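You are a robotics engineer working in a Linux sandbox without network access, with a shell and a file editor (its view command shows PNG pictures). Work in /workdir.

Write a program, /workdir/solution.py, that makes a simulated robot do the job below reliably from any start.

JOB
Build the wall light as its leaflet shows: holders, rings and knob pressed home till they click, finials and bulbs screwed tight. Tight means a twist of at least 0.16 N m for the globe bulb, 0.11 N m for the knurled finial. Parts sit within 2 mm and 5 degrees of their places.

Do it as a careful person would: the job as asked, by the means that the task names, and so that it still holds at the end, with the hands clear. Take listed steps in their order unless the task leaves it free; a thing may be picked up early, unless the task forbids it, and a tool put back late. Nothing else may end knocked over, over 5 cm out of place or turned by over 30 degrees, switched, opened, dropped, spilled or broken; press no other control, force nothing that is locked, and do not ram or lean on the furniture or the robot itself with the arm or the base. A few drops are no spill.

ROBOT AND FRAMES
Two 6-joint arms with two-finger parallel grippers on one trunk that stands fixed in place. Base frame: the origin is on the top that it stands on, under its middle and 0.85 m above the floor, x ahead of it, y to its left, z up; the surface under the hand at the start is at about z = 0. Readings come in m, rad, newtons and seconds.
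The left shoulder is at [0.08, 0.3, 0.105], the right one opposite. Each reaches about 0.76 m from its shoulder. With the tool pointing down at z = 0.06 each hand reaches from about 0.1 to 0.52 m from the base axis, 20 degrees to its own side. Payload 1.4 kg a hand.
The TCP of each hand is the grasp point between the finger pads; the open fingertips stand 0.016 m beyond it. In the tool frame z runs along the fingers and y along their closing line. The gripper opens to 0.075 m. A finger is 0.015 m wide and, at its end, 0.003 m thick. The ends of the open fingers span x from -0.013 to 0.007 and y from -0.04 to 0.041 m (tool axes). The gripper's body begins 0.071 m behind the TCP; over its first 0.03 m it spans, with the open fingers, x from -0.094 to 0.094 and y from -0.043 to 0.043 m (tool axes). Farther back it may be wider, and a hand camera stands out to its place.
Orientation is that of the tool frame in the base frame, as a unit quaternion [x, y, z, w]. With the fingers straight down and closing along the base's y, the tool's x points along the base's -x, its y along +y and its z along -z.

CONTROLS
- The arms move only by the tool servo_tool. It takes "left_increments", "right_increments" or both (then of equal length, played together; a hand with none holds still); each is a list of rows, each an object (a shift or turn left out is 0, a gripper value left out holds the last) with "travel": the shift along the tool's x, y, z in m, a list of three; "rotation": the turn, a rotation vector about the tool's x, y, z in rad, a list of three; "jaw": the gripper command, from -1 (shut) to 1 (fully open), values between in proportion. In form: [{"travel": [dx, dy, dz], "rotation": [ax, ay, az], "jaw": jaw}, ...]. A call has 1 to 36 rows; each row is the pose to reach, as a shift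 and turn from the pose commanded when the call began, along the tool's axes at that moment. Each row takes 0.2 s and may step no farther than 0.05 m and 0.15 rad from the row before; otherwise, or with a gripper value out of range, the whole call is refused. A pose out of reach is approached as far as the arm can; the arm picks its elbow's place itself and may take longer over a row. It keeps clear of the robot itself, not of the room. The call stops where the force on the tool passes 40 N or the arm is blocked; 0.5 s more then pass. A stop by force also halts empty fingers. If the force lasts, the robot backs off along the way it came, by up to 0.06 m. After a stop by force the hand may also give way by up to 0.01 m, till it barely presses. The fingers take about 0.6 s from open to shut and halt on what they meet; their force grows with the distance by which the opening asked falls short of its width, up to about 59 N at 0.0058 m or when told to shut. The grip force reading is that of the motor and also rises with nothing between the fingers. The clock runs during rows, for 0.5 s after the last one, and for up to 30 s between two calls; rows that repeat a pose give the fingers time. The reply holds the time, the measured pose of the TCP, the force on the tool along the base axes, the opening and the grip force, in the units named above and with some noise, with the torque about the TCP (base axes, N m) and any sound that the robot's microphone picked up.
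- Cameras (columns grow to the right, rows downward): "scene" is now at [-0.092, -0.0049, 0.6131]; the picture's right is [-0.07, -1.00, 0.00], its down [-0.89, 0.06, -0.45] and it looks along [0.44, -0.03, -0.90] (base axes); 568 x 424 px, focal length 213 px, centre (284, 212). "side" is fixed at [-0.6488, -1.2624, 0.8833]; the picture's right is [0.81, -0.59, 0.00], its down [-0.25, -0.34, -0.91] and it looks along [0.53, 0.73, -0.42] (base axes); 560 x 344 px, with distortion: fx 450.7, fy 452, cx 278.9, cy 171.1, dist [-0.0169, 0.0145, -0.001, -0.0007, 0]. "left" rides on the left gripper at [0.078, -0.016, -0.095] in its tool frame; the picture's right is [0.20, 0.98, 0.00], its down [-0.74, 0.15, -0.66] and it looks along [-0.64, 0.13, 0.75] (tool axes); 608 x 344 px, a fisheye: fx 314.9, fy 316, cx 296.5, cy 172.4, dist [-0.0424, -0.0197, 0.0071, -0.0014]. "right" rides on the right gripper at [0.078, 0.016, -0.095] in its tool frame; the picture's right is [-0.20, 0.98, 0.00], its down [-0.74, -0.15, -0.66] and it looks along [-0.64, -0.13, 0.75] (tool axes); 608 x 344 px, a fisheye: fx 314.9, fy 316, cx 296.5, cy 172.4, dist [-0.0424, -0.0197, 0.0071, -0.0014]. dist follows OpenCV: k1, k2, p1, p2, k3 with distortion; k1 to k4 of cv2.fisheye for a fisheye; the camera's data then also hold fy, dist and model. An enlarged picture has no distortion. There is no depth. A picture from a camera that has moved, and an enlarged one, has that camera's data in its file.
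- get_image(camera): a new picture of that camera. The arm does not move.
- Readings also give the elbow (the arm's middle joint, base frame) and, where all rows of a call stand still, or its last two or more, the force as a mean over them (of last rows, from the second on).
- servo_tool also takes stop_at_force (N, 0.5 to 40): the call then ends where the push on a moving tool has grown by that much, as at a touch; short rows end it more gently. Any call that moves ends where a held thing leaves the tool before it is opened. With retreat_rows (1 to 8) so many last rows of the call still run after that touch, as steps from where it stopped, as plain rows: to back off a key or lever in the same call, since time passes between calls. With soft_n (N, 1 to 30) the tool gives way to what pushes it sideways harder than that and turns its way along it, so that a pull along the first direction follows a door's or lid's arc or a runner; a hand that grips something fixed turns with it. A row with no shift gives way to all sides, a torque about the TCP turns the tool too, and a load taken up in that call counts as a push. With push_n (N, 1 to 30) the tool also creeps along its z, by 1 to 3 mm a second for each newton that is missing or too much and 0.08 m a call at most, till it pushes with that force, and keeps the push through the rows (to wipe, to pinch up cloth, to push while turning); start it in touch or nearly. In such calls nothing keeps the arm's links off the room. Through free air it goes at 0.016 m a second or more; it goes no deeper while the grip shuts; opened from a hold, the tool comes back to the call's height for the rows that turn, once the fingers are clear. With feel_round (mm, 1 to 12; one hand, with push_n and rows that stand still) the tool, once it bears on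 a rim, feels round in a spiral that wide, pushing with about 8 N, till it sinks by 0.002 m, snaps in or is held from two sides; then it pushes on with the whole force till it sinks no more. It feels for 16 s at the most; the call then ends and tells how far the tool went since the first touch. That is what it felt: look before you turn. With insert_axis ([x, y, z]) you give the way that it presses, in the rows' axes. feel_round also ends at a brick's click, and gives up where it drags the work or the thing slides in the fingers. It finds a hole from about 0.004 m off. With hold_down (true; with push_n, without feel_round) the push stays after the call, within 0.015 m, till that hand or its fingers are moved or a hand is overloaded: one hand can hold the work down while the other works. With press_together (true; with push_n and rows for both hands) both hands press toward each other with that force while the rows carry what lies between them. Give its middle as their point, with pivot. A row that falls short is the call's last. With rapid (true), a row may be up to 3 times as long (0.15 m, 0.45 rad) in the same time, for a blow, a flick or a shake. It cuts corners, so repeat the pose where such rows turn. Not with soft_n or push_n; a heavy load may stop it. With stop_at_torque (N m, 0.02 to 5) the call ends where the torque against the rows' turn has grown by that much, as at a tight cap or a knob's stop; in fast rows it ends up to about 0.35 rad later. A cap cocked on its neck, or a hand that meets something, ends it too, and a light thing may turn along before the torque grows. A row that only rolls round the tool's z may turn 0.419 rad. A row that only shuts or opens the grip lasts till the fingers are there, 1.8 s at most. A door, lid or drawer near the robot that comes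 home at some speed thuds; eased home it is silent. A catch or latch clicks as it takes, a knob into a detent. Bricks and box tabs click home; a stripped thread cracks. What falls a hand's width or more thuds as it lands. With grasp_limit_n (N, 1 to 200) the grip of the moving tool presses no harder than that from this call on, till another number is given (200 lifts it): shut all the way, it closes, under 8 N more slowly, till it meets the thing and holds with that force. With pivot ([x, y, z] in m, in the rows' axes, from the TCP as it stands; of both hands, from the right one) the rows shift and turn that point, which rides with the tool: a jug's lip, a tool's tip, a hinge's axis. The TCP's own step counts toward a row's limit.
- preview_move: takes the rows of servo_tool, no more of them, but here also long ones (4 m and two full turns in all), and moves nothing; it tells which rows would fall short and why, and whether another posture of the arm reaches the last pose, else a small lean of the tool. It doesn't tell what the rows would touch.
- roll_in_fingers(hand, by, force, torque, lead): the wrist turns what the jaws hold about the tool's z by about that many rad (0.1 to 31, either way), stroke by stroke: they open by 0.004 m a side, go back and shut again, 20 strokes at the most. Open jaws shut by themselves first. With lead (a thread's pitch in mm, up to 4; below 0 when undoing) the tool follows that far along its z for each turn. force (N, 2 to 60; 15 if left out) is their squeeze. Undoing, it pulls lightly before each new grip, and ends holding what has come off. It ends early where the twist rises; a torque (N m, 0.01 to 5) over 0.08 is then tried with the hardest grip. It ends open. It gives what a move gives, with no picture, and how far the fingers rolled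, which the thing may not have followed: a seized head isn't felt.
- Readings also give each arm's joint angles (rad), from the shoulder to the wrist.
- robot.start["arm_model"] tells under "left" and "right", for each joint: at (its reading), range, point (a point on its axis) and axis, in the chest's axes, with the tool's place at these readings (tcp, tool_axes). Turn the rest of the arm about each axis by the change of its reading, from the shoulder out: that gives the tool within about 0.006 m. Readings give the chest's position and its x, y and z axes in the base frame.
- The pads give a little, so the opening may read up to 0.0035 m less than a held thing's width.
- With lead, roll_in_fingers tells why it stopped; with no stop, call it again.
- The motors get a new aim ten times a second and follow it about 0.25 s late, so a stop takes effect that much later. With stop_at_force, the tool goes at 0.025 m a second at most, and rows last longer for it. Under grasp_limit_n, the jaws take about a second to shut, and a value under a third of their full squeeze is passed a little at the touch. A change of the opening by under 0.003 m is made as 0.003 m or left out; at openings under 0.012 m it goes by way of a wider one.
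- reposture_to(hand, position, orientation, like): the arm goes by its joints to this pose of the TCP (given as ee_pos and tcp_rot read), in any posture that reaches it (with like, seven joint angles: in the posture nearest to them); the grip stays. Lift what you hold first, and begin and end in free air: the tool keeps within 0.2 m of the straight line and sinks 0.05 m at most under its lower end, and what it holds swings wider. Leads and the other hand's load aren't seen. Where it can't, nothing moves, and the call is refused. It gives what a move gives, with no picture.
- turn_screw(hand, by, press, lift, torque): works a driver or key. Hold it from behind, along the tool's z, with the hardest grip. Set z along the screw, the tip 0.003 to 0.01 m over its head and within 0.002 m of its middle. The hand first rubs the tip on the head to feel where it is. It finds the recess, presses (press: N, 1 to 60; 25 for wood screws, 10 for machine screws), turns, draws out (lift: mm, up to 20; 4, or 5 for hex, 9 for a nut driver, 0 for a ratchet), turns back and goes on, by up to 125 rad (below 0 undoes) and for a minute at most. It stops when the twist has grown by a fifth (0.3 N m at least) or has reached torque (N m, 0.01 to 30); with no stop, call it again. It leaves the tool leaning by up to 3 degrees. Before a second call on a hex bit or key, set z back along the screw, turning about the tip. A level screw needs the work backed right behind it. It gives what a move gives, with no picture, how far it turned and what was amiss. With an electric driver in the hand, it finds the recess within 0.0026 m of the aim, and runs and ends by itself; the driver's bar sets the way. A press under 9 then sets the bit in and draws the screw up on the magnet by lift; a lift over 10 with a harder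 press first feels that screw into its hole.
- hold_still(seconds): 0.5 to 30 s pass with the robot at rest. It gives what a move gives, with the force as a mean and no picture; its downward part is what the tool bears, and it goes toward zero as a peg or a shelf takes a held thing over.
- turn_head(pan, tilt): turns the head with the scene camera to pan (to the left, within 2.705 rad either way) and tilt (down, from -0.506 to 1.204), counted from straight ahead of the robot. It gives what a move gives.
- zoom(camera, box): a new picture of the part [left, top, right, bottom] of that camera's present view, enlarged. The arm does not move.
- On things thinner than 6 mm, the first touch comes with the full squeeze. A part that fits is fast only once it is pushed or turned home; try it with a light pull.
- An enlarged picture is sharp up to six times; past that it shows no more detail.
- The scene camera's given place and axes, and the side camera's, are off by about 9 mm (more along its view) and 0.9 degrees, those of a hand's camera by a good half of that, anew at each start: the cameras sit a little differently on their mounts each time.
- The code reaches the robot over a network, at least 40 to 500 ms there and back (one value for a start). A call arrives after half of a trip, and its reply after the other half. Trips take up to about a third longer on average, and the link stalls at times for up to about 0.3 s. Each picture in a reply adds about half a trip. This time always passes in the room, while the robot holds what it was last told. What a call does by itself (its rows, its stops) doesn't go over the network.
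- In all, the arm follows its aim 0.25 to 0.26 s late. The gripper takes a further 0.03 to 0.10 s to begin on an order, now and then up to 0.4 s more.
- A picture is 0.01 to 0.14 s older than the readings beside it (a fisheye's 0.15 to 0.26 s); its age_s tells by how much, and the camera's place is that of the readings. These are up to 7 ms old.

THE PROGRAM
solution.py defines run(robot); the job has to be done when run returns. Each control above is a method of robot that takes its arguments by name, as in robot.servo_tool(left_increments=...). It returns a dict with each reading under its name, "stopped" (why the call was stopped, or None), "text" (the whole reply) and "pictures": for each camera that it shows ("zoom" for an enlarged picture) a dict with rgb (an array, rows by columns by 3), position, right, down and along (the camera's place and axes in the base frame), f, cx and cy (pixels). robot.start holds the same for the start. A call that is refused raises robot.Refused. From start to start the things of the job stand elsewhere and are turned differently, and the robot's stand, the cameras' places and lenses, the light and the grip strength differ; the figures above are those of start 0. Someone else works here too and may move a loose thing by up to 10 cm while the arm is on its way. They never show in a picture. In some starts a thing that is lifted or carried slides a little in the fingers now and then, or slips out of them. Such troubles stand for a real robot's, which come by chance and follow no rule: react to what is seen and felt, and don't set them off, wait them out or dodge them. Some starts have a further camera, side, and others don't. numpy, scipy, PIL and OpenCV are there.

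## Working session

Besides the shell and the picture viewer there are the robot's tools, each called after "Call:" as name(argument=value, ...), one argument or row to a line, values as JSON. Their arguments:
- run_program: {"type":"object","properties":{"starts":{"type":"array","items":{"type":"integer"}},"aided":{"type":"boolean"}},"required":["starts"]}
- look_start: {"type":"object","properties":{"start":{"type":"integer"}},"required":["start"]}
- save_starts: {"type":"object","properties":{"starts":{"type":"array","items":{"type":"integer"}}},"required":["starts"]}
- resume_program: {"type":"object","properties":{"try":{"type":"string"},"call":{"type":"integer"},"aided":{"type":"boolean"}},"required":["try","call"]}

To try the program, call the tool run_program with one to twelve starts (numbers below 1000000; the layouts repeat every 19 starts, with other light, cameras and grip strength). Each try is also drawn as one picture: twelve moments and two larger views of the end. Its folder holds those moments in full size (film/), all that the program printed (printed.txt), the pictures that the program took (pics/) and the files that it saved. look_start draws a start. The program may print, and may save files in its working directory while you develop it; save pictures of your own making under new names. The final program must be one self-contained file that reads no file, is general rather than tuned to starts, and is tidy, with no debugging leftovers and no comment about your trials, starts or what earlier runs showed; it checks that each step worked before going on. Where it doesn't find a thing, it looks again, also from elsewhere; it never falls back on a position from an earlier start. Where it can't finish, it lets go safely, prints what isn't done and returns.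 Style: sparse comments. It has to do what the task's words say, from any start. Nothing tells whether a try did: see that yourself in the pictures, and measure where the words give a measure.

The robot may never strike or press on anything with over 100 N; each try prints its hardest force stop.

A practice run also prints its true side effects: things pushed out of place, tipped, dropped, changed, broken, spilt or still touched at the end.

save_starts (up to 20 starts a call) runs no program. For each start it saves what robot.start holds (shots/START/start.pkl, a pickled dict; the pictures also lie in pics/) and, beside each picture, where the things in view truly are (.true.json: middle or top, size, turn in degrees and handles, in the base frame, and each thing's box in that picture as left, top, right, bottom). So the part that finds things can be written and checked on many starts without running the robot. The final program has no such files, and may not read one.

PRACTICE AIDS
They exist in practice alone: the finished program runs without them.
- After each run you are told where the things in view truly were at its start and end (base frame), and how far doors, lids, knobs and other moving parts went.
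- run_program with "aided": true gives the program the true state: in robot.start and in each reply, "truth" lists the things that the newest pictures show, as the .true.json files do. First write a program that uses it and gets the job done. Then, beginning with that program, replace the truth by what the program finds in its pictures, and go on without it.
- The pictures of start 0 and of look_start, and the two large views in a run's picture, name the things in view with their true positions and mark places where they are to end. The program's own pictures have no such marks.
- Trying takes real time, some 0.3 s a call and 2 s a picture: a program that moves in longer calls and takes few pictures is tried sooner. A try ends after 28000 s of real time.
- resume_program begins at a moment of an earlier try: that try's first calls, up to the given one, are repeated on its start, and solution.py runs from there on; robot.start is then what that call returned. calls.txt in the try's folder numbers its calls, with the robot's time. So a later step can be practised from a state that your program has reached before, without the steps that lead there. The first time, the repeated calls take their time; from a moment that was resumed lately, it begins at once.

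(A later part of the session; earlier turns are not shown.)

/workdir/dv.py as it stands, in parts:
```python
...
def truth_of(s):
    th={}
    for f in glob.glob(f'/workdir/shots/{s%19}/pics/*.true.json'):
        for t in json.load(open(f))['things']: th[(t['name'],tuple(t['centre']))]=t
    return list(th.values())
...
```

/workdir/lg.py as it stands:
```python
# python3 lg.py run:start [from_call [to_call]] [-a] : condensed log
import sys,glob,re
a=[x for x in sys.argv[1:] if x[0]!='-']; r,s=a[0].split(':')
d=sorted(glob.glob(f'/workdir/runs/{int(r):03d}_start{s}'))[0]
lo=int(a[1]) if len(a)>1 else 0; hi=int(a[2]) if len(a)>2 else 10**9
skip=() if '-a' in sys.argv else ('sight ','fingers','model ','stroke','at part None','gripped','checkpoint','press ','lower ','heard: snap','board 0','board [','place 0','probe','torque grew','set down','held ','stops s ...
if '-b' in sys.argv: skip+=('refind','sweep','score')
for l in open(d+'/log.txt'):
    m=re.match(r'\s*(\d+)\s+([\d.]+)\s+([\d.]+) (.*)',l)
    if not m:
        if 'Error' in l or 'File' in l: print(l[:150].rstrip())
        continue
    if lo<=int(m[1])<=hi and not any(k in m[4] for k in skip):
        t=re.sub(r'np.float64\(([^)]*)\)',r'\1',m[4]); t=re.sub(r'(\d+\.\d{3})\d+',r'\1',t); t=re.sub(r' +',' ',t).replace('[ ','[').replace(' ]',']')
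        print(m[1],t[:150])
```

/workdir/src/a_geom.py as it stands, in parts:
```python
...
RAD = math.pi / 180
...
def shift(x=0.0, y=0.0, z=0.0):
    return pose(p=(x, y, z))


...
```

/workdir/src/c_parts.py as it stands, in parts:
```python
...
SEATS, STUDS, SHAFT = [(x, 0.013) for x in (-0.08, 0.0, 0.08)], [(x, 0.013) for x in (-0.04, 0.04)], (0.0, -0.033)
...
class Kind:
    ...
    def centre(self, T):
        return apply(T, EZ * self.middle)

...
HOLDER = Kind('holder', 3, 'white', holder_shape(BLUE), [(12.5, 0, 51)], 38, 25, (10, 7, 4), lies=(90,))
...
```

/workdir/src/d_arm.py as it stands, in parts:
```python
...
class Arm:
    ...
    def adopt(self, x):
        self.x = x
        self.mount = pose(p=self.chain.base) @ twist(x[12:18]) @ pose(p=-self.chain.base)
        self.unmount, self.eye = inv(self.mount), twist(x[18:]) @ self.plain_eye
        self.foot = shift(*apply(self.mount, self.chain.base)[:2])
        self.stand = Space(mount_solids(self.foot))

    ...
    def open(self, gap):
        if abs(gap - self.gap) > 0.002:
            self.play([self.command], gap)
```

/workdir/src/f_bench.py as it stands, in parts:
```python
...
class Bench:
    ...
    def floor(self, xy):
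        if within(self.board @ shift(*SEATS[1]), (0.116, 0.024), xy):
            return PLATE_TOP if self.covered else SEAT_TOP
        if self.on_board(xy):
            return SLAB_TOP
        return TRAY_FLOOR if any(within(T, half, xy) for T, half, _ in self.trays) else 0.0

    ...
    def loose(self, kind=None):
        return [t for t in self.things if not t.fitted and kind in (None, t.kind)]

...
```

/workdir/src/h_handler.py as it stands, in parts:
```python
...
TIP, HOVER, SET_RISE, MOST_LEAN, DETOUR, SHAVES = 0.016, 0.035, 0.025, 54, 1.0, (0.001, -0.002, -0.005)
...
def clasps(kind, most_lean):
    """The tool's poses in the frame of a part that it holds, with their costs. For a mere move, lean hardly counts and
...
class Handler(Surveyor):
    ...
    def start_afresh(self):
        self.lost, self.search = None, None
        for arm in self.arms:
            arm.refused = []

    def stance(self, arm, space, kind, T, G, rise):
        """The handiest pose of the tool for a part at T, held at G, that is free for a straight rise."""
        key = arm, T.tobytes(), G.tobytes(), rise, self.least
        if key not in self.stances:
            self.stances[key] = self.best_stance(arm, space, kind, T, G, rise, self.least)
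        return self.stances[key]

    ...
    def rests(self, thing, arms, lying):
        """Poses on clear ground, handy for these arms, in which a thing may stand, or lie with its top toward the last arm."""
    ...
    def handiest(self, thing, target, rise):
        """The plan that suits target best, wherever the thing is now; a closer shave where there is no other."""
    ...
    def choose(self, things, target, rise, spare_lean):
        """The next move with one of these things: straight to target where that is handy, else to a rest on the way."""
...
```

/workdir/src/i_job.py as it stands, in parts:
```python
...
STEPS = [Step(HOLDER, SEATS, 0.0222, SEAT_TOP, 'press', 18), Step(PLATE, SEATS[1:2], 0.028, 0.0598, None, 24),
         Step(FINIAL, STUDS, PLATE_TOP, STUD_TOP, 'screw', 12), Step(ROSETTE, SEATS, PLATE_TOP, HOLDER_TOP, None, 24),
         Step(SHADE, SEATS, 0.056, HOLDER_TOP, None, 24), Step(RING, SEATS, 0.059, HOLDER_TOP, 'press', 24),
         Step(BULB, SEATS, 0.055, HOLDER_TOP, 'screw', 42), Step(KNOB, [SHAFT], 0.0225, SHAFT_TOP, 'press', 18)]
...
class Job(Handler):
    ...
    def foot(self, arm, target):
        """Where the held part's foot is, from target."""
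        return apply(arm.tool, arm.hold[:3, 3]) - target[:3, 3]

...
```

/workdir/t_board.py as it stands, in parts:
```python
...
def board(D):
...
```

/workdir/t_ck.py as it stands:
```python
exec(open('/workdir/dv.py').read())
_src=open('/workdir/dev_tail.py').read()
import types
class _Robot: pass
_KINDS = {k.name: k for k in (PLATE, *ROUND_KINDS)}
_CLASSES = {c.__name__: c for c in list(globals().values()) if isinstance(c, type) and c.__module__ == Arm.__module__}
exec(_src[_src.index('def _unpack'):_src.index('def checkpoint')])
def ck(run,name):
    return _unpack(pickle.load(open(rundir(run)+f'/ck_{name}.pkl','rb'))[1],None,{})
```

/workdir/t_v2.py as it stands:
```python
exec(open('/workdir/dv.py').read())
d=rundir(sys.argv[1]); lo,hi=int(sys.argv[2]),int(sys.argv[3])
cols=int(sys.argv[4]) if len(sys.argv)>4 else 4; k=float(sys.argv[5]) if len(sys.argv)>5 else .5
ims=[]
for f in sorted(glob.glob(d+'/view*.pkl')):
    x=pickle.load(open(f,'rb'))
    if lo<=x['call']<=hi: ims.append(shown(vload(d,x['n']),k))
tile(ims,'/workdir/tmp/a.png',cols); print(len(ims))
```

```bash
cd /workdir && cat > t_h84.py <<'E'
exec(open('/workdir/t_ck.py').read())
job=ck('43:84','holder1'); job.stances={}; job.start_afresh()
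b=job.bench
for a in job.arms: a.adopt(a.x)
th=b.loose(HOLDER)[0]
print(th.centre, th.T[:3,2], b.floor(th.centre[:2]), b.ends, job.arms[0].foot[:3,3])
step=STEPS[0]; target=b.board@shift(*SEATS[2],step.height)
ideal=job.handiest(th,target,step.rise); print('ideal',ideal.arm.name,ideal.cost, job.least)
for arm in job.arms:
    space=b.space(arm,[th],others=False)
    print(arm.name,[(round(math.atan2(G[0,2],-G[2,2])/RAD),round(s.cost,1)) for _,G in clasps(HOLDER,180) for s in [job.stance(arm,space,HOLDER,th.T,G,HOVER)] if s])
    for lying in (False,True):
        rs=list(job.rests(th,(arm,ideal.arm),lying))
        print(lying,[((HOLDER.centre(T)*1e3).round(),T[:3,2].round(1)) for T in rs])
t0=time.time(); print(job.choose([th],target,step.rise,step.lean), time.time()-t0)
E
python3 t_h84.py; python3 t_v2.py 43:84 95 104 3 0.6
```

```text
[0.1394 0.6351 0.0273] [-0.0029 -0.0005 -1.    ] 0.0 (np.float64(-0.12629229225291938), np.float64(0.7297339353618563)) [0.0644 0.3054 0.    ]
ideal left 0.015076640305287043 0.001
left [(-132, np.float64(0.6)), (-138, np.float64(0.4)), (-144, np.float64(0.3)), (144, np.float64(0.4)), (-150, np.float64(0.2)), (150, np.float64(0.3)), (-156, np.float64(0.1)), (156, np.float64(0.2)), (-162, np.float64(0.1)), (162, np.float64(0.1)), (-168, np.float64(0.0)), (168, np.float64(0.1)), (-174, np.float64(0.0)), (174, np.float64(0.0)), (180, np.float64(0.0)), (-132, np.float64(0.6)), (-138, np.float64(0.4)), (-144, np.float64(0.3)), (144, np.float64(0.4)), (-150, np.float64(0.2)), (150, np.float64(0.3)), (-156, np.float64(0.1)), (156, np.float64(0.2)), (-162, np.float64(0.1)), (162, np.float64(0.1)), (-168, np.float64(0.0)), (168, np.float64(0.1)), (-174, np.float64(0.0)), (174, np.float64(0.0)), (180, np.float64(0.0)), (-132, np.float64(0.5)), (-138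, np.float64(0.4)), (-144, np.float64(0.3)), (144, np.float64(0.4)), (-150, np.float64(0.2)), (150, np.float64(0.3)), (-156, np.float64(0.1)), (156, np.float64(0.2)), (-162, np.float64(0.1)), (162, np.float64(0.1)), (-168, np.float64(0.0)), (168, np.float64(0.1)), (-174, np.float64(0.0)), (174, np.float64(0.0)), (180, np.float64(0.0))]
False [(array([100., 614.,  25.]), array([0., 0., 1.])), (array([340., 414.,  25.]), array([0., 0., 1.])), (array([360., 354.,  25.]), array([0., 0., 1.])), (array([100., 554.,  25.]), array([0., 0., 1.]))]
True [(array([100., 614.,  12.]), array([-0.1, -1. ,  0. ])), (array([100., 614.,  12.]), array([-0.9, -0.4,  0. ])), (array([100., 614.,  12.]), array([ 0.8, -0.6,  0. ])), (array([340., 414.,  12.]), array([-0.9, -0.4,  0. ])), (array([340., 414.,  12.]), array([-0.8,  0.6,  0. ])), (array([340., 414.,  12.]), array([-0.2, -1. ,  0. ])), (array([360., 354.,  12.]), array([-1. , -0.2,  0. ])), (array([360., 354.,  12.]), array([-0.7,  0.7,  0. ])), (array([360., 354.,  12.]), array([-0.4, -0.9,  0. ])), (array([100., 554.,  12.]), array([-0.1, -1. ,  0. ])), (array([100., 554.,  12.]), array([-0.9, -0.4,  0. ])), (array([100., 554.,  12.]), array([ 0.8, -0.7,  0. ]))]
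right []
False [(array([140., 114.,  25.]), array([0., 0., 1.])), (array([ 140., -106.,   25.]), array([0., 0., 1.])), (array([300.,  14.,  30.]), array([0., 0., 1.])), (array([240.,  -6.,  30.]), array([0., 0., 1.]))]
True [(array([140., 114.,  12.]), array([-0.4,  0.9,  0. ])), (array([140., 114.,  12.]), array([0.6, 0.8, 0. ])), (array([140., 114.,  12.]), array([-1. ,  0.2,  0. ])), (array([ 140., -106.,   12.]), array([-0.2,  1. ,  0. ])), (array([ 140., -106.,   12.]), array([0.7, 0.7, 0. ])), (array([ 140., -106.,   12.]), array([-0.9,  0.4,  0. ])), (array([300.,  14.,  17.]), array([-0.6,  0.8,  0. ])), (array([300.,  14.,  17.]), array([0.3, 0.9, 0. ])), (array([300.,  14.,  17.]), array([-1. , -0.1,  0. ]))]
None 11.64934253692627
3
```

View /workdir/tmp/a.png

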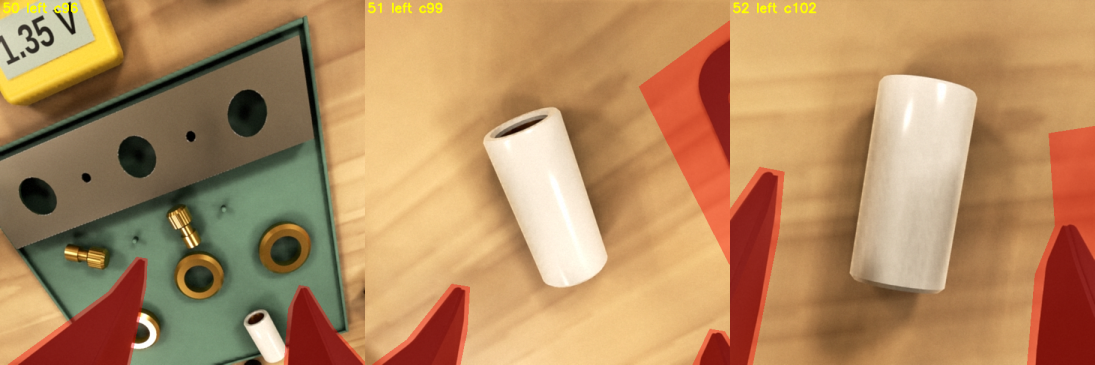

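```bash
cd /workdir && python3 lg.py 43:85 | grep -n -i "finial\|TROUBLE\|refind" | tail -40; cat dv.py | head -60
```

```text
5:115  finial [374.7 432.6 28.5] axis [0. 0. 1.] score 0.77 sharp 1868 
21:119 refind holder [0.92, 0.88] [-1.54 -0.31 -0.92] [-0.21 -0.98 0.01] True
22:121 refind holder [0.96] [-0.16 -0.51 -1.03] [-0.21 -0.98 -0.] True
25:138 refind holder [0.96] [-0.23 0.69 0.66] [0. -0. 1.] True
30:162 refind holder [0.92, 0.9] [0.52 -1.15 1.41] [0.44 -0.9 0.01] True
32:164 refind holder [0.92, 0.91] [0.64 0.43 -0.8] [0.36 -0.93 0.01] True
34:166 refind holder [0.93] [0.29 -0.44 -0.66] [0.36 -0.93 -0.] True
37:181 refind holder [0.97] [1.51 -0.51 0.58] [0. -0. 1.] True
42:206 refind holder [0.87] [1.02 -0.72 -0.84] [0.44 -0.9 -0.] True
45:220 refind holder [0.95] [0.09 -0.17 0.64] [-0. -0. 1.] True
49:242 refind plate [0.84] [1.47 -0.79 -2.26] [-0.01 0.01 1.] True
56:335 plan finial left direct cost 0.06 [374.69 432.62 28.48] lean 0 0.01 0.034 0.04 0.034 [282.52 195.78 69.] 0.001
57:338 refind finial [0.87] [-0.59 1.84 0.71] [0. 0. 1.] True
60:431 DONE finial (-0.04, 0.013) True
61:489 TROUBLE no finial is to be found
65:489  finial [282.7 195.9 69.] axis [0. 0. 1.] score 0.87 sharp 7211 fitted
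80:489 left: ['1 x finial', '3 x rosette', '3 x shade', '3 x ring', '3 x bulb', '1 x knob']
# offline helpers
import glob,pickle,sys,os,time
for _f in sorted(glob.glob('/workdir/src/[a-z]_*.py')): exec(open(_f).read())
from PIL import Image
np.set_printoptions(precision=4,suppress=True,linewidth=200)
def recs(d,tag=None):
    out=[pickle.load(open(f,'rb')) for f in sorted(glob.glob(d+'/rec*.pkl'))]
    return [p for p in out if tag is None or p['tag']==tag]
def draw(view,shape,C,k=2,img=None,col=(0,255,255)):
    im=cv2.resize(view.rgb,None,fx=k,fy=k,interpolation=cv2.INTER_CUBIC) if img is None else img
    for u in Trace(view,shape,C).uv: cv2.circle(im,tuple(np.round(((u+.5)*k-.5)*8).astype(int)),7,col,-1,cv2.LINE_AA,3)
    return im
def tile(ims,out,cols=2):
    h=max(i.shape[0] for i in ims);w=max(i.shape[1] for i in ims)
    M=np.zeros((h*((len(ims)+cols-1)//cols),w*cols,3),np.uint8)
    for k,i in enumerate(ims): M[k//cols*h:k//cols*h+i.shape[0],k%cols*w:k%cols*w+i.shape[1]]=i
    Image.fromarray(M).save(out)
def gn(view,shape,C,sched=(10,6,4,3,2,2),prior=None):
    for reach in sched:
        tr=Trace(view,shape,C); o,g=tr.search(reach); J=tr.slopes(C); w0=np.clip(g/0.1,0,1)*(g>0.03); d=np.zeros(6)
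        for it in range(4):
            w=w0/(1+((o-J@d)/(reach*0.35))**2)
            d=np.linalg.solve(J.T@(J*w[:,None])+np.diag([1e3]*3+[30]*3),J.T@(w*o))
        C=C@twist(d)
    return C,np.mean((np.abs(o-J@d)<1)&(g>0.03))
import json
def truth_of(s):
    th={}
    for f in glob.glob(f'/workdir/shots/{s%19}/pics/*.true.json'):
        for t in json.load(open(f))['things']: th[(t['name'],tuple(t['centre']))]=t
    return list(th.values())
def log(*a): pass
def vload(d,n):
    x=pickle.load(open(f'{d}/view{n:03d}.pkl','rb')); v=object.__new__(View); vars(v).update(x); v.layers={}
    v.rgb=cv2.imdecode(x['rgb'],-1); v.blocked=cv2.imdecode(x['blocked'],-1); return v
def vall(d): return [vload(d,int(f[-7:-4])) for f in sorted(glob.glob(d+'/view*.pkl'))]
def shown(v,k=1.0):
    im=v.rgb.copy(); im[v.blocked>0]=im[v.blocked>0]*.6+np.array((100,0,0))
    cv2.putText(im,'%d %s c%d'%(v.n,v.cam,v.call),(4,20),0,.7,(255,255,0),2)
    return cv2.resize(im,None,fx=k,fy=k,interpolation=cv2.INTER_AREA)
def rundir(a):
    a=str(a); return a if '/' in a else sorted(glob.glob(f'/workdir/runs/{int(a.split(":")[0]):03d}_*'+(f'start{a.split(":")[1]}' if ':' in a else '')))[0]
def marks(view,shape,C,cover=None,k=1.5):
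    im=cv2.resize(view.rgb,None,fx=k,fy=k,interpolation=cv2.INTER_CUBIC); tr=Trace(view,shape,C,cover); o,g=tr.search(2)
    for u,ok in zip(tr.uv,(abs(o)<1.2)&(g>.05)): cv2.circle(im,tuple(np.round(((u+.5)*k-.5)*8).astype(int)),11,(0,255,0) if ok else (255,0,255),-1,cv2.LINE_AA,3)
    return im
```

```bash
cd /workdir && grep -n "DONE bulb" runs/043_start87/log.txt; python3 lg.py 43:87 1030 | head -150 | cut -c1-190
```

```text
445: 873 1803.6  95.5 DONE bulb (-0.08, 0.013) True
481: 998 2039.8  98.2 DONE bulb (0.0, 0.013) True
516:1067 2212.4 102.3 DONE bulb (0.08, 0.013) True
1036 sweep -2.000 1.900
1065 release 0.06 0.058
1067 DONE bulb (0.08, 0.013) True
1067 plan knob left direct cost 0.75 [172.65 382.53 8.4] lean 0 0.21 0.038 0.53 0.038 [299.84 163.8 32.] 0.001
1070 refind knob [0.83] [-1.67 -2.3 0.81] [-0. 0. 1.] True
1098 release 0.033 0.033
1100 place None None False
1102 FAILED knob (0.0, -0.033) True
1104 fallen 0.99 [299. 164. 29.] [0.14 0.04 0.99]; 0.42 [283. 21. 14.] [-0.13 0.91 -0.4];
1104 retake left [298.98 163.58 29.15]
1106 refind knob [0.88, 0.93] [1.01 -0.39 0.42] [0.02 0.08 1.] True
1108 place None None False
1127 release 0.033 0.033
1129 place None None False
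1131 place None None False
1131 FAILED knob (0.0, -0.033) True
1133 fallen 0.73 [384. -11. 22.] [0.88 -0.18 -0.44]; 0.37 [254. 40. 15.] [0. -0.7 0.72];
1133 plan knob left cost 7.38 [383.8 -11.18 22.27] lean 132 1.08 0.038 0.51 0.038 [240. -35.03 16.] 0.001
1135 refind knob [0.44, 0.52] [9.1 -10.41 -9.48] [0.28 -0.14 -0.95] True
1135 no plan knob [array([392.9 , -21.59, 12.79])]
1139 refind knob [0.0, 0.73] [3.34 -4.58 4.16] [0.05 -0.11 0.99] True
1139 plan knob right direct cost 1.56 [396.25 -26.17 16.95] lean -24 0.23 0.038 0.31 0.038 [300.53 163.21 32.] 0.001
1141 refind knob [0.0, 0.68] [-1.97 2.6 -0.91] [-0.13 0.42 -0.9] True
1141 plan knob left cost 8.39 [394.27 -23.57 16.04] lean -120 0.31 0.038 0.38 0.038 [240. -35.03 16.] 0.001
1145 refind knob [0.35, 0.36] [-3.68 10.72 1.94] [-0.09 0.31 -0.95] False
1154 plan knob left cost 9.18 [125.06 350.68 10.4] lean 90 2.41 0.028 0.10 0.038 [240. -35.03 16.] -0.002
1157 refind knob [None] None None None
1157 plan knob left cost 8.41 [113.04 326.88 11.42] lean 60 1.11 0.032 0.38 0.038 [240. -35.03 16.] 0.001
1158  * preview_move None ["left hand would fall short: row 4, 5, 6, 7 (row 4: the arm would meet the robot's body; short by 0.015 m and 0.105 rad; no clea
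1158 plan knob left cost 8.59 [113.04 326.88 11.42] lean 90 1.48 0.032 0.10 0.038 [240. -35.03 16.] 0.001
1159  * preview_move None ["left hand would fall short: row 6, 7, 8 (row 6: the arm would meet the robot's body; short by 0.034 m and 0.105 rad; no clear p
1159 plan knob left cost 8.98 [113.04 326.88 11.42] lean 78 1.87 0.026 0.12 0.038 [240. -35.03 16.] 0.001
1160  * preview_move None ["left hand would fall short: row 5, 6, 7 (row 5: the arm would meet the robot's body; short by 0.026 m and 0.087 rad; no clear p
1160 plan knob left cost 10.57 [113.04 326.88 11.42] lean 66 3.32 0.026 0.31 0.038 [240. -35.03 16.] -0.002
1161  * preview_move None ["left hand would fall short: row 5, 6, 7 (row 5: the arm would meet the robot's body; short by 0.031 m and 0.122 rad; no clear p
1161 no plan knob [array([113.04, 326.88, 11.42])]
1161 no plan knob [array([113.04, 326.88, 11.42])]
1163 fallen 0.67 [389. -17. 20.] [0.08 0.13 -0.99]; 0.45 [281. 39. 14.] [-0. -0.66 0.75]; 0.67 [381. -5. 29.] [-0.08 0.12 -0.99]; 0.67 [387. -13. 23.] [-0.
1163 plan knob left cost 6.84 [380.74 -4.71 29.04] lean -120 0.67 0.038 0.38 0.038 [240. -35.03 16.] 0.001
1165 refind knob [0.2, 0.63] [16.05 -14.44 -10.91] [0.02 0.16 0.99] True
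1165 plan knob left direct cost 0.81 [396.8 -19.15 18.13] lean 0 0.13 0.038 0.53 0.038 [300.53 163.21 32.] 0.001
1167 refind knob [0.5, 0.51] [-0.53 -0.58 -3.54] [-0.02 0.02 1.] True
1169 fallen 0.89 [373. 1. 36.] [-0. -0. -1.]; 0.49 [231. 40. 16.] [-0. -0.7 0.72]; 0.38 [353. 21. 48.] [0.44 0.73 -0.53];
1169 plan knob left cost 6.92 [372.57 1.45 36.23] lean -126 0.66 0.038 0.48 0.038 [240. -35.03 16.] 0.001
1171 refind knob [0.03] [0.48 7.76 0.43] [-0.16 0.03 0.99] True
1175 fallen 0.55 [393. -23. 9.] [-0.11 0.2 0.97]; 0.72 [391. -95. 39.] [0.09 -0.32 -0.94];
1175 plan knob right cost 6.82 [391.27 -94.56 39.3] lean -120 0.49 0.038 0.45 0.038 [240. -55.03 16.] 0.001
1177 refind knob [0.72, 0.58] [-1.07 -0.8 -9.61] [0.16 -0.38 -0.91] True
1177 plan knob right cost 6.62 [390.21 -95.36 29.69] lean -114 0.56 0.038 0.20 0.038 [240. -55.03 16.] 0.001
1179 refind knob [0.23, 0.67] [1.18 -22.93 -13.77] [0. 0.02 -1.] True
1179 plan knob left cost 8.61 [391.39 -118.29 15.92] lean -132 0.54 0.038 1.97 0.038 [240. -35.03 16.] -0.002
1183 refind knob [0.09, 0.47] [5.92 20.54 -3.26] [-0.27 0.89 0.37] True
1192 plan knob left cost 8.24 [125.45 354.62 11.61] lean 78 1.32 0.028 0.12 0.038 [240. -35.03 16.] 0.001
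1195 refind knob [None] None None None
1197 fallen 0.83 [372. 2. 36.] [-0. 0. -1.]; 0.40 [304. 36. 13.] [-0. -0.69 0.72]; 0.49 [225. 38. 15.] [-0.01 -0.69 0.72]; 0.40 [350. 26. 52.] [0.53 0.72 -
1197 plan knob left cost 6.92 [371.52 1.54 36.04] lean -126 0.66 0.038 0.48 0.038 [240. -35.03 16.] 0.001
1199 refind knob [0.03] [1.6 7.04 0.27] [-0.17 -0. 0.98] True
1199 TROUBLE the knob will not go home
1199  bulb [209. 151.1 105.] axis [0. 0. 1.] score 0.93 sharp 3814 fitted
1199  bulb [336.1 248.4 105.] axis [0. 0. 1.] score 0.98 sharp 4907 fitted
1199  bulb [272.6 199.7 105.] axis [0. 0. 1.] score 0.89 sharp 3875 fitted
1199  finial [240.8 175.4 69.] axis [0. 0. 1.] score 0.87 sharp 7024 fitted
1199  finial [304.3 224. 69.] axis [0. 0. 1.] score 0.90 sharp 7089 fitted
1199  holder [336.1 248.4 47.7] axis [0. 0. 1.] score 0.82 sharp 5509 fitted
1199  holder [209. 151.1 47.7] axis [0. 0. 1.] score 0.90 sharp 5443 fitted
1199  holder [272.6 199.7 47.7] axis [0. 0. 1.] score 0.80 sharp 5483 fitted
1199  knob [113. 326.9 11.4] axis [0.97 -0.24 0.01] score 0.51 sharp 1644 
1199  plate [272.6 199.7 36.] axis [0. 0. 1.] score 0.87 sharp 2129 fitted
1199  ring [209. 151.1 67.] axis [0. 0. 1.] score 0.92 sharp 7618 fitted
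1199  ring [272.6 199.7 67.] axis [0. 0. 1.] score 0.80 sharp 7308 fitted
1199  ring [336.1 248.4 67.] axis [0. 0. 1.] score 0.94 sharp 7244 fitted
1199  rosette [336.1 248.4 50.] axis [0. 0. 1.] score 0.98 sharp 6702 fitted
1199  rosette [209. 151.1 50.] axis [0. 0. 1.] score 0.97 sharp 6659 fitted
1199  rosette [272.6 199.7 50.] axis [0. 0. 1.] score 0.97 sharp 6730 fitted
1199  shade [209. 151.1 63.] axis [0. 0. 1.] score 0.81 sharp 5595 fitted
1199  shade [272.6 199.7 63.] axis [0. 0. 1.] score 0.86 sharp 5623 fitted
1199  shade [336.1 248.4 63.] axis [0. 0. 1.] score 0.68 sharp 5333 fitted
1200 left: ['1 x knob']
1201 end
```

```bash
cd /workdir && awk '$1>=1067 && $1<=1133' runs/043_start87/log.txt | cut -c1-200; python3 t_v2.py 43:87 1078 1133 4 0.55; tail -30 runs/043_start87/printed.txt | cut -c1-300
```

```text
1067 2212.4 102.2 board 0.64 371 [-0.27 -0.23 -0.45  0.21  3.21  0.03]
1067 2212.4 102.3 place 0.92 128 (array([-0.16,  0.21,  0.88, -3.07, -0.81, -0.  ]), array([-0.22,  0.44]))
1067 2212.4 102.3 DONE bulb (0.08, 0.013) True
1067 2212.4 102.3 == checkpoint bulb2 call 1067
1067 2212.4 105.1 plan knob left direct cost 0.75 [172.65 382.53   8.4 ] lean 0 0.21 0.038 0.53 0.038 [299.84 163.8   32.  ] 0.001
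1070 2222.2 105.4 refind knob [np.float64(0.83)] [-1.67 -2.3   0.81] [-0.  0.  1.] True
1076 2229.3 105.4 at part None [-0.59 -1.69 -1.16] [-0.3  1.7  2.8]
1079 2232.7 105.4 gripped 0.0207 45.1 [0.31 0.14 0.99]
1082 2241.6 106.1 held knob
1084 2244.3 106.5 held knob 0.93 [-1.   -0.08 -0.01 -5.51  5.79 -0.01] 0.93 [-1.04 -0.07  0.05 -5.16 10.7  -0.  ]
1086 2247.1 107.0 held knob
1087 2247.1 107.5 board 0.54 287 [ 1.25 -0.08  1.06 -1.19  1.1   2.55]
1092 2255.3 107.5 probe [-0.56 -0.   14.59] [ 0.52 -1.25  1.19] 12.0 [ 0.3 -0.3  0.8]
1094 2258.3 107.5 press 6 [ 0.35 -1.06  0.3 ] [ 0.2 -0.1  5.6] 0.0207
1095 2260.4 107.5 press 12 [ 0.25 -0.82 -0.19] [ 2.1 -0.8 13.1] 0.0207
1096 2262.7 107.5    * servo_tool None ['heard: snap']
1096 2262.7 107.5 press 18 [-0.29 -1.15 -1.54] [ 2.2 -0.9 18.4] 0.0207
1098 2265.4 107.6 release 0.0338 0.0337
1100 2267.2 108.1 board 0.51 273 [-0.92 -0.17  0.76  0.28  2.47 -3.44]
1100 2267.2 108.1 place None None False
1102 2269.9 108.7 board 0.59 400 [-0.07  0.57  0.64  2.43  4.77  3.75]
1102 2269.9 108.8 place 0.1 6 False
1102 2269.9 108.8 FAILED knob (0.0, -0.033) True
1104 2274.6 114.4 fallen 0.99 [299. 164.  29.] [0.14 0.04 0.99]; 0.42 [283.  21.  14.] [-0.13  0.91 -0.4 ];
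1104 2274.6 116.3 retake left [298.98 163.58  29.15]
1106 2285.9 117.6 refind knob [np.float64(0.88), np.float64(0.93)] [ 1.01 -0.39  0.42] [0.02 0.08 1.  ] True
1108 2290.2 118.1 board 0.53 313 [-0.42 -0.59  0.4   0.66  3.26  1.8 ]
1108 2290.2 118.1 place None None False
1110 2293.6 118.7 board 0.67 454 [ 0.19  1.41  1.    8.1   3.08 -2.13]
1110 2293.6 118.8 place 0.75 128 (array([-0.28, -0.34, -1.01, -0.23, -1.61,  0.  ]), array([-0.31, -0.33]))
1115 2301.5 118.8 at part None [-0.54 -0.1  -0.85] [ 2.4 -0.7  1.5]
1116 2303.0 118.8 gripped 0.0207 46.2 [-0.77  0.31 -1.36]
1118 2305.5 118.8 press 6 [-0.34  0.11 -1.63] [-1.7  0.9  1.4] 0.0207
1119 2307.3 118.8 press 12 [-0.51 -0.33 -1.87] [-1.3  0.4  6.2] 0.0207
1120 2309.6 118.8 press 18 [-0.32 -0.24 -2.25] [-2.6  0.9 12.5] 0.0207
1121 2312.2 118.8 press 24 [-0.24 -0.64 -2.68] [-0.4  1.  19.7] 0.0207
1122 2315.1 118.8 press 29 [-0.28 -0.74 -2.86] [-0.6  0.7 24.1] 0.0207
1123 2318.2 118.8 press 33 [-0.54 -1.03 -3.36] [-1.   0.  28.3] 0.0207
1124 2321.4 118.8 press 37 [-1.74 -0.24 -6.41] [-1.5 -0.9 28.6] 0.0207
1125 2324.8 118.8 press 41 [-2.67 -0.07 -7.26] [-1.1  0.9 31.7] 0.0207
1127 2328.2 118.9 release 0.0338 0.0337
1129 2330.0 119.4 board 0.49 232 [-0.26 -0.83  0.83 -1.67  0.83 -2.38]
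1129 2330.0 119.4 place None None False
1131 2333.1 119.9 board 0.73 739 [-0.68 -0.75  0.31  0.65  3.61  3.87]
1131 2333.1 120.0 place None None False
1131 2333.1 120.0 FAILED knob (0.0, -0.033) True
1133 2335.1 125.8 fallen 0.73 [384. -11.  22.] [ 0.88 -0.18 -0.44]; 0.37 [254.  40.  15.] [ 0.   -0.7   0.72];
1133 2335.1 135.4 plan knob left  cost 7.38 [383.8  -11.18  22.27] lean 132 1.08 0.038 0.51 0.038 [240.   -35.03  16.  ] 0.001
13
the knob will not go home
left: ['1 x knob']
```

View /workdir/tmp/a.png

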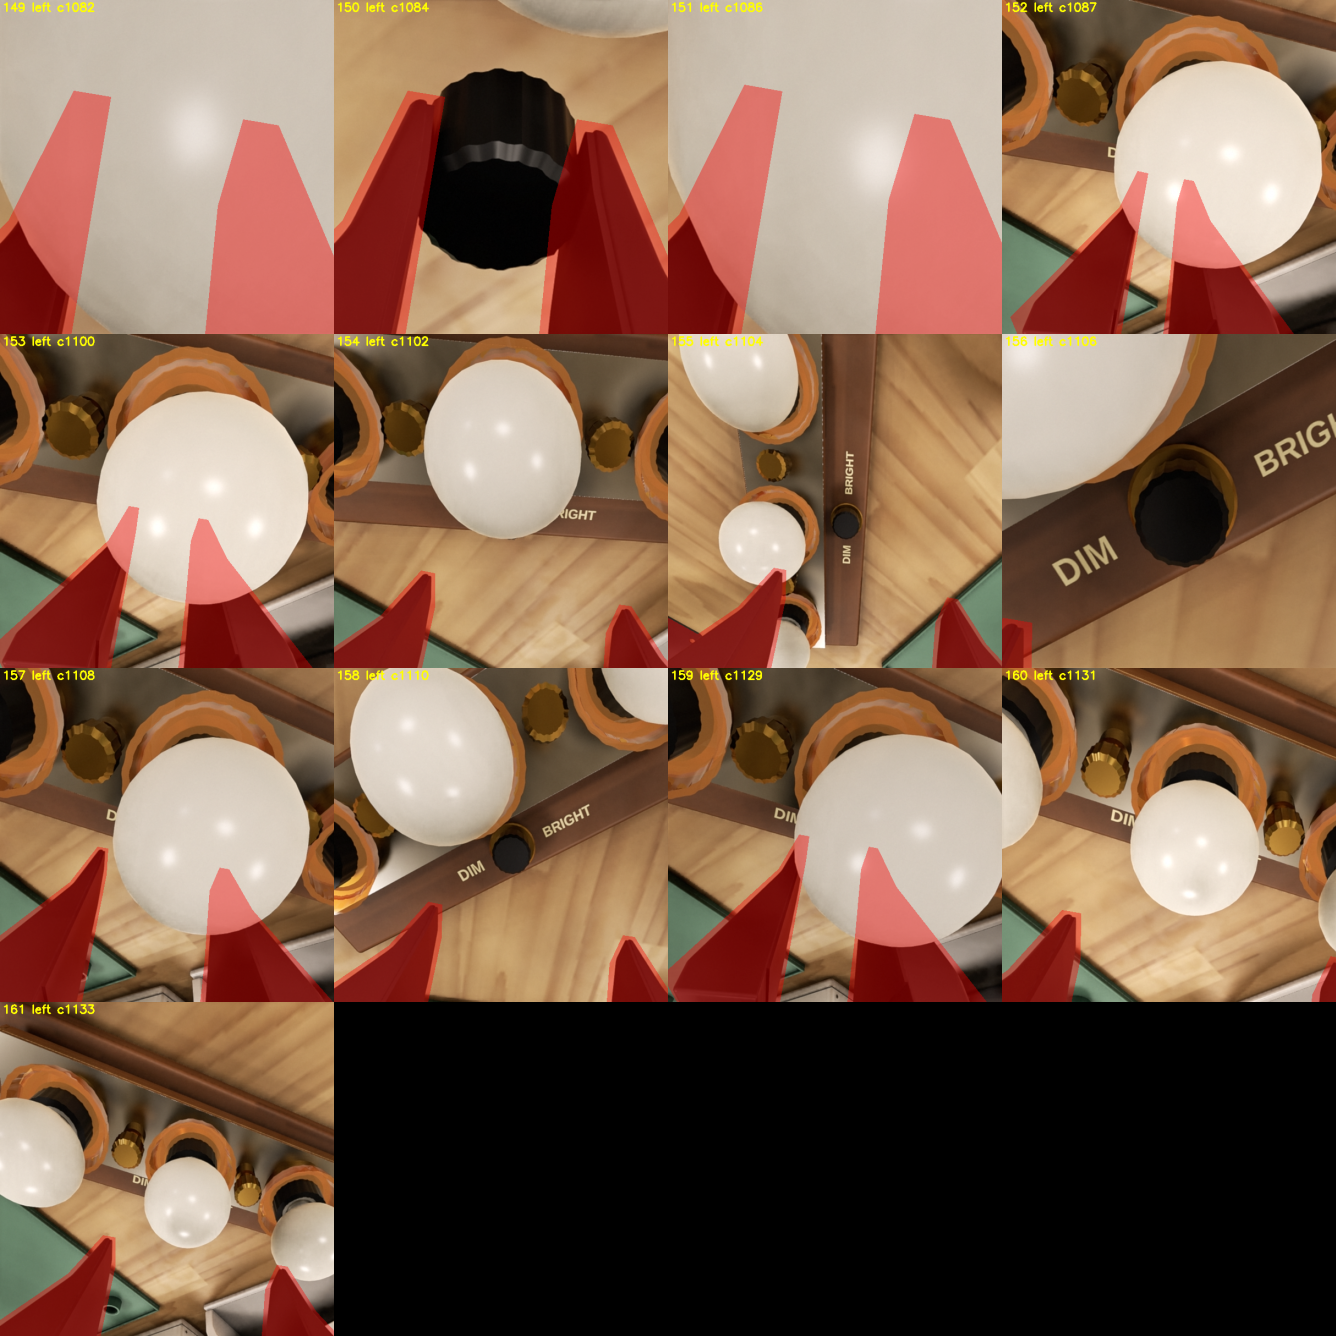

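```bash
cd /workdir && python3 lg.py 43:85 | head -22; python3 t_v2.py 43:85 78 115 5 0.45; grep -l finial shots/9/pics/*.true.json; python3 -c "
exec(open('dv.py').read())
for t in truth_of(9):
    if 'finial' in t['name'] or 'knob' in t['name']: print(t)"
```

```text
65 track 0.81 [-0.08 -0.17 -0.79 -3.81 1.12 0.63]
115  bulb [465.6 116.4 24.3] axis [-0.07 0.92 0.38] score 0.96 sharp 1517 
115  bulb [405.1 -117.7 55.7] axis [0.01 -0.01 1.] score 0.90 sharp 1510 
115  bulb [403.4 -201.3 55.5] axis [0.01 -0.01 1.] score 0.90 sharp 1478 
115  finial [374.7 432.6 28.5] axis [0. 0. 1.] score 0.77 sharp 1868 
115  holder [104.4 471.8 12.3] axis [-0.42 0.91 0.] score 1.00 sharp 1486 
115  holder [165.9 545.4 14.8] axis [-0.36 0.93 0.01] score 1.00 sharp 2062 
115  holder [242. 489.7 19.7] axis [-0.21 -0.98 -0.] score 1.00 sharp 1848 
115  knob [195.1 405.2 7.2] axis [0. 0. 1.] score 0.95 sharp 1635 
115  plate [429.1 478.9 15.4] axis [-0.01 -0. 1.] score 0.98 sharp 1502 
115  ring [315. -8.7 11.6] axis [0. -0. 1.] score 0.88 sharp 1704 
115  ring [326.8 -192.2 11.8] axis [-0. -0. 1.] score 0.76 sharp 1560 
115  ring [341.3 -134.7 11.6] axis [-0. -0. 1.] score 0.76 sharp 1572 
115  rosette [327. 397.8 9.8] axis [-0. 0. 1.] score 0.82 sharp 1661 
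115  rosette [318.2 472.4 11.4] axis [0. -0. 1.] score 0.82 sharp 1533 
115  rosette [329.9 552.8 11.6] axis [-0. -0. 1.] score 0.96 sharp 1809 
115  shade [248.7 -119. 10.9] axis [-0. -0. 1.] score 0.72 sharp 1680 
115  shade [250.6 -31. 11.] axis [-0. -0. 1.] score 0.72 sharp 1705 
115  shade [247.6 -207.4 9.6] axis [-0. -0. 1.] score 0.82 sharp 1628 
115 plan holder left cost 2.23 [241.97 489.73 19.74] lean -48 0.51 0.041 0.60 0.041 [100. 601.94 25.5] 0.001
119 refind holder [0.92, 0.88] [-1.54 -0.31 -0.92] [-0.21 -0.98 0.01] True
121 refind holder [0.96] [-0.16 -0.51 -1.03] [-0.21 -0.98 -0.] True
18
```

View /workdir/tmp/a.png

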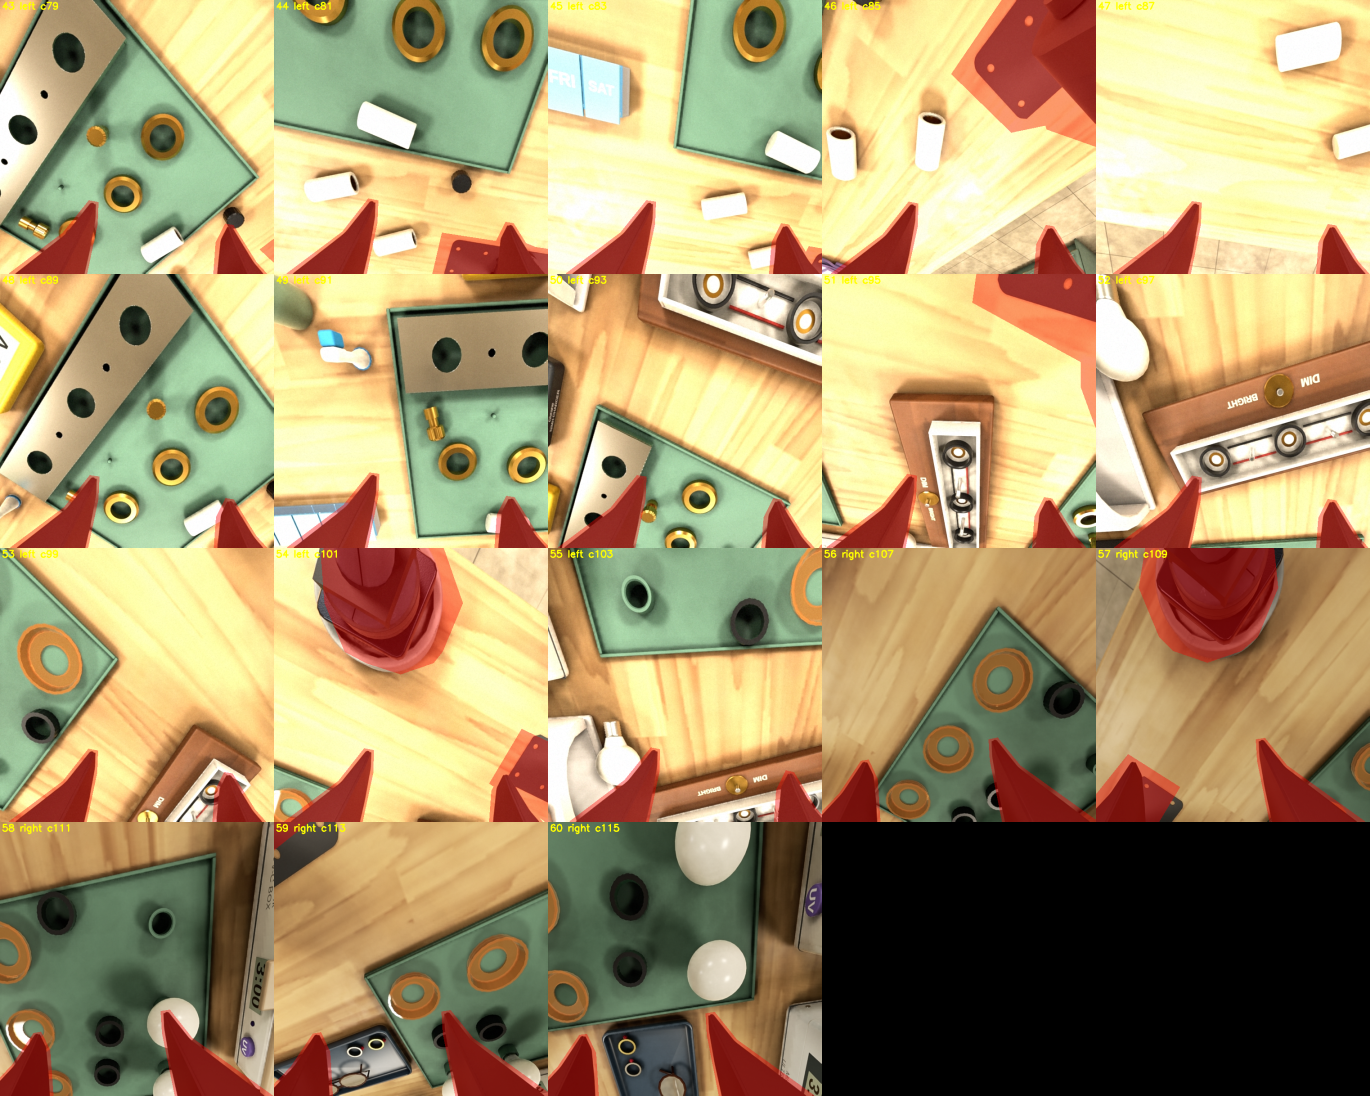

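```bash
cd /workdir && cat src/b_vision.py | sed -n 1,140p
```

```text
# ------------------------------------------------------------------ vision

GREY, BLUE, GREEN, RED = vec(.33, .34, .33), vec(0, 0, 1), vec(0, 1, 0), vec(1, 0, 0)
WARM, ORANGE, ANY = vec(.6, .4, -1), vec(1, -.4, -.6), vec(0, 0, 0)
WOOD = vec(205, 166, 108)
AROUND = np.array([unit(v) for v in itertools.product((-1, 0, 1), repeat=3) if any(v)])


def camera_pose(picture):
    u, _, v = np.linalg.svd(np.c_[picture['right'], picture['down'], picture['along']])
    return pose(u @ v, picture['position'])


class View:
    """A pinhole picture; T is the best guess of the camera's pose."""

    def __init__(self, picture):
        self.rgb = picture['rgb']
        self.f, self.centre = picture['f'], vec(picture['cx'] - 0.5, picture['cy'] - 0.5)
        self.T = self.told = camera_pose(picture)
        self.size = vec(self.rgb.shape[1], self.rgb.shape[0])
        self.blocked = np.zeros(self.rgb.shape[:2], np.uint8)
        self.layers, self.cov, self.wood = {}, np.zeros((6, 6)), WOOD

    def reduced(self, k):
        small = copy.copy(self)
        small.size, small.f, small.centre, small.layers = self.size // k, self.f / k, (self.centre + 0.5) / k - 0.5, {}
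        w, h = small.size.astype(int)
        small.rgb = cv2.resize(self.rgb[:h * k, :w * k], (w, h), interpolation=cv2.INTER_AREA)
        small.blocked = self.blocked[k // 2::k, k // 2::k][:h, :w].copy()
        return small

    def wood_colour(self):
        """The colour of the bench top as this camera shows it."""
        uv = self.project([(x, y, 0) for x in np.arange(0.02, 0.44, 0.008) for y in np.arange(-0.5, 0.7, 0.008)])
        colours = sample(self.rgb, uv[self.usable(uv)][None])[0].astype(float)
        t = np.log(colours + 8)
        colours = colours[(t[:, 1] - t[:, 2] > 0.25) & (t[:, 0] - t[:, 1] > 0.06) & (t[:, 1] > 4.5)]
        return np.median(colours[colours[:, 1] >= np.median(colours[:, 1])], 0) if len(colours) > 100 else None

    def tint(self, name):
        """Which pixels have this colour, judged against the wood."""
        if name not in self.layers:
            rgb = cv2.GaussianBlur(self.rgb.astype(np.float32), (0, 0), 0.9) * (WOOD / self.wood).astype(np.float32)
            t = np.log(rgb + 8) - np.log(WOOD + 8).astype(np.float32)
            red, yellow, light = t[..., 0] - t[..., 1], t[..., 1] - t[..., 2], t[..., 1]
            shade = np.minimum(light, 0)
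            redder, yellower = red + 0.3 * shade, yellow + 0.4 * shade
            green = (red < -0.29) & (yellow > -0.37) & (yellow < 0.1) & (light > -1.3)
            brass = ((yellower > 0.17) & (redder < 0.16 + 0.3 * yellower)) | ((yellow > 0.12) & (red < -0.08)) | (yellow > 0.5)
            self.layers.update(
                green=green, white=(yellow < -0.18) & (red > -0.29) & (light > -0.4),
                black=((light < -1.05) & (red < 0.16)) | ((light < -0.3) & (yellow < -0.27) & (red > -0.29)),
                shiny=brass | (cv2.GaussianBlur(self.rgb[..., 1], (3, 3), 0) > 243),
                amber=(redder > 0.07) & (yellower > 0.03) & (light > -0.9),
                wood=(abs(redder + 0.02) < 0.11) & (yellower < 0.17) & (yellower > -0.2) & (light > -0.9))
        return self.layers[name]

    def doubt(self, T, spread):
        """The twists by which a thing at T may seem off: its own spread and the camera's."""
        A = adjoint(inv(T))
        return np.linalg.cholesky(A @ self.cov @ A.T + spread @ spread.T + 1e-12 * np.eye(6))

    def tone(self, blur=0.8):
        if blur not in self.layers:
            self.layers[blur] = cv2.GaussianBlur(np.log(self.rgb.astype(np.float32) + 25), (0, 0), blur)
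        return self.layers[blur]

    def response(self, cue, slack):
        """For 16 directions: is there an edge of this cue within slack pixels? At half size."""
        key = tuple(cue), slack
        if key not in self.layers:
            gx, gy = (cv2.Sobel(self.tone(), cv2.CV_32F, *d, scale=0.25) for d in ((1, 0), (0, 1)))
            if cue.any():
                gx, gy = gx @ cue.astype(np.float32), gy @ cue.astype(np.float32)
            else:
                k = (gx * gx + gy * gy).argmax(2)[..., None]
                gx, gy = np.take_along_axis(gx, k, 2)[..., 0], np.take_along_axis(gy, k, 2)[..., 0]
            size, way = cv2.cartToPolar(gx, gy)
            size = np.clip((size - 0.04) / 0.16, 0, 1) * (self.blocked == 0)
            disc = cv2.getStructuringElement(cv2.MORPH_ELLIPSE, (2 * slack + 1,) * 2)
            maps = []
            for k in range(16):
                agree = np.cos(way - np.float32(k * math.pi / 8))
                m = (255 * size * np.clip(((agree if cue.any() else abs(agree)) - 0.85) / 0.1, 0, 1)).astype(np.uint8)
                maps.append(cv2.blur(cv2.dilate(m, disc), (slack | 1,) * 2)[::2, ::2])
            self.layers[key] = np.array(maps)
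        return self.layers[key]

    def pixels(self, points):
        points = np.asarray(points)
        return self.f * points[..., :2] / np.maximum(points[..., 2:], 1e-4) + self.centre

    def project(self, points):
        return self.pixels(apply(inv(self.T), points))

    def rays(self, uv):
        xy = (np.asarray(uv, float) - self.centre) / self.f
        return np.concatenate([xy, np.ones(xy.shape[:-1] + (1,))], -1)

    def on_level(self, uv, z):
        d = self.rays(uv) @ self.T[:3, :3].T
        return self.T[:3, 3] + d * ((z - self.T[2, 3]) / d[..., 2:])

    def block(self, points, radius=0.0):
        """Masks the hull of balls round these points."""
        p = (apply(inv(self.T), points)[:, None] + radius * AROUND).reshape(-1, 3)
        p = p[p[:, 2] > 0.01]
        if len(p):
            cv2.fillConvexPoly(self.blocked, cv2.convexHull(self.pixels(p).clip(-9000, 9000).astype(np.int32)), 1)

    def without(self, shape, T):
        """A copy in which the edges of a known shape are masked."""
        other = copy.copy(self)
        other.blocked, other.layers = self.blocked.copy(), {}
        trace, px = Trace(self, shape, inv(self.T) @ T), self.f / norm(T[:3, 3] - self.T[:3, 3])
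        for uv, along in zip(trace.uv, trace.normal[:, ::-1] * (1, -1) * 0.0016 * px):
            cv2.line(other.blocked, *(tuple((uv + s * along).round().astype(int)) for s in (-1, 1)), 1, round(0.002 * px))
        return other

    def usable(self, uv, border=3):
        ok = ((uv >= border) & (uv < self.size - 1 - border)).all(-1)
        ij = np.where(ok[..., None], uv, 0).astype(int)
        return ok & (self.blocked[ij[..., 1], ij[..., 0]] == 0)


def sample(image, uv):
    uv = np.asarray(uv, np.float32)
    return cv2.remap(image, uv[..., 0], uv[..., 1], cv2.INTER_LINEAR, borderMode=cv2.BORDER_REPLICATE)


class Shape:
    """Edges to look for and the solids that may hide them. An edge's cue is the colour mix that rises inwards."""

    def __init__(self):
        self.fixed, self.turned, self.solids = [], [], []

    def edge(self, points, tangents, inward, cue, front=0.0, back=0.0):
```

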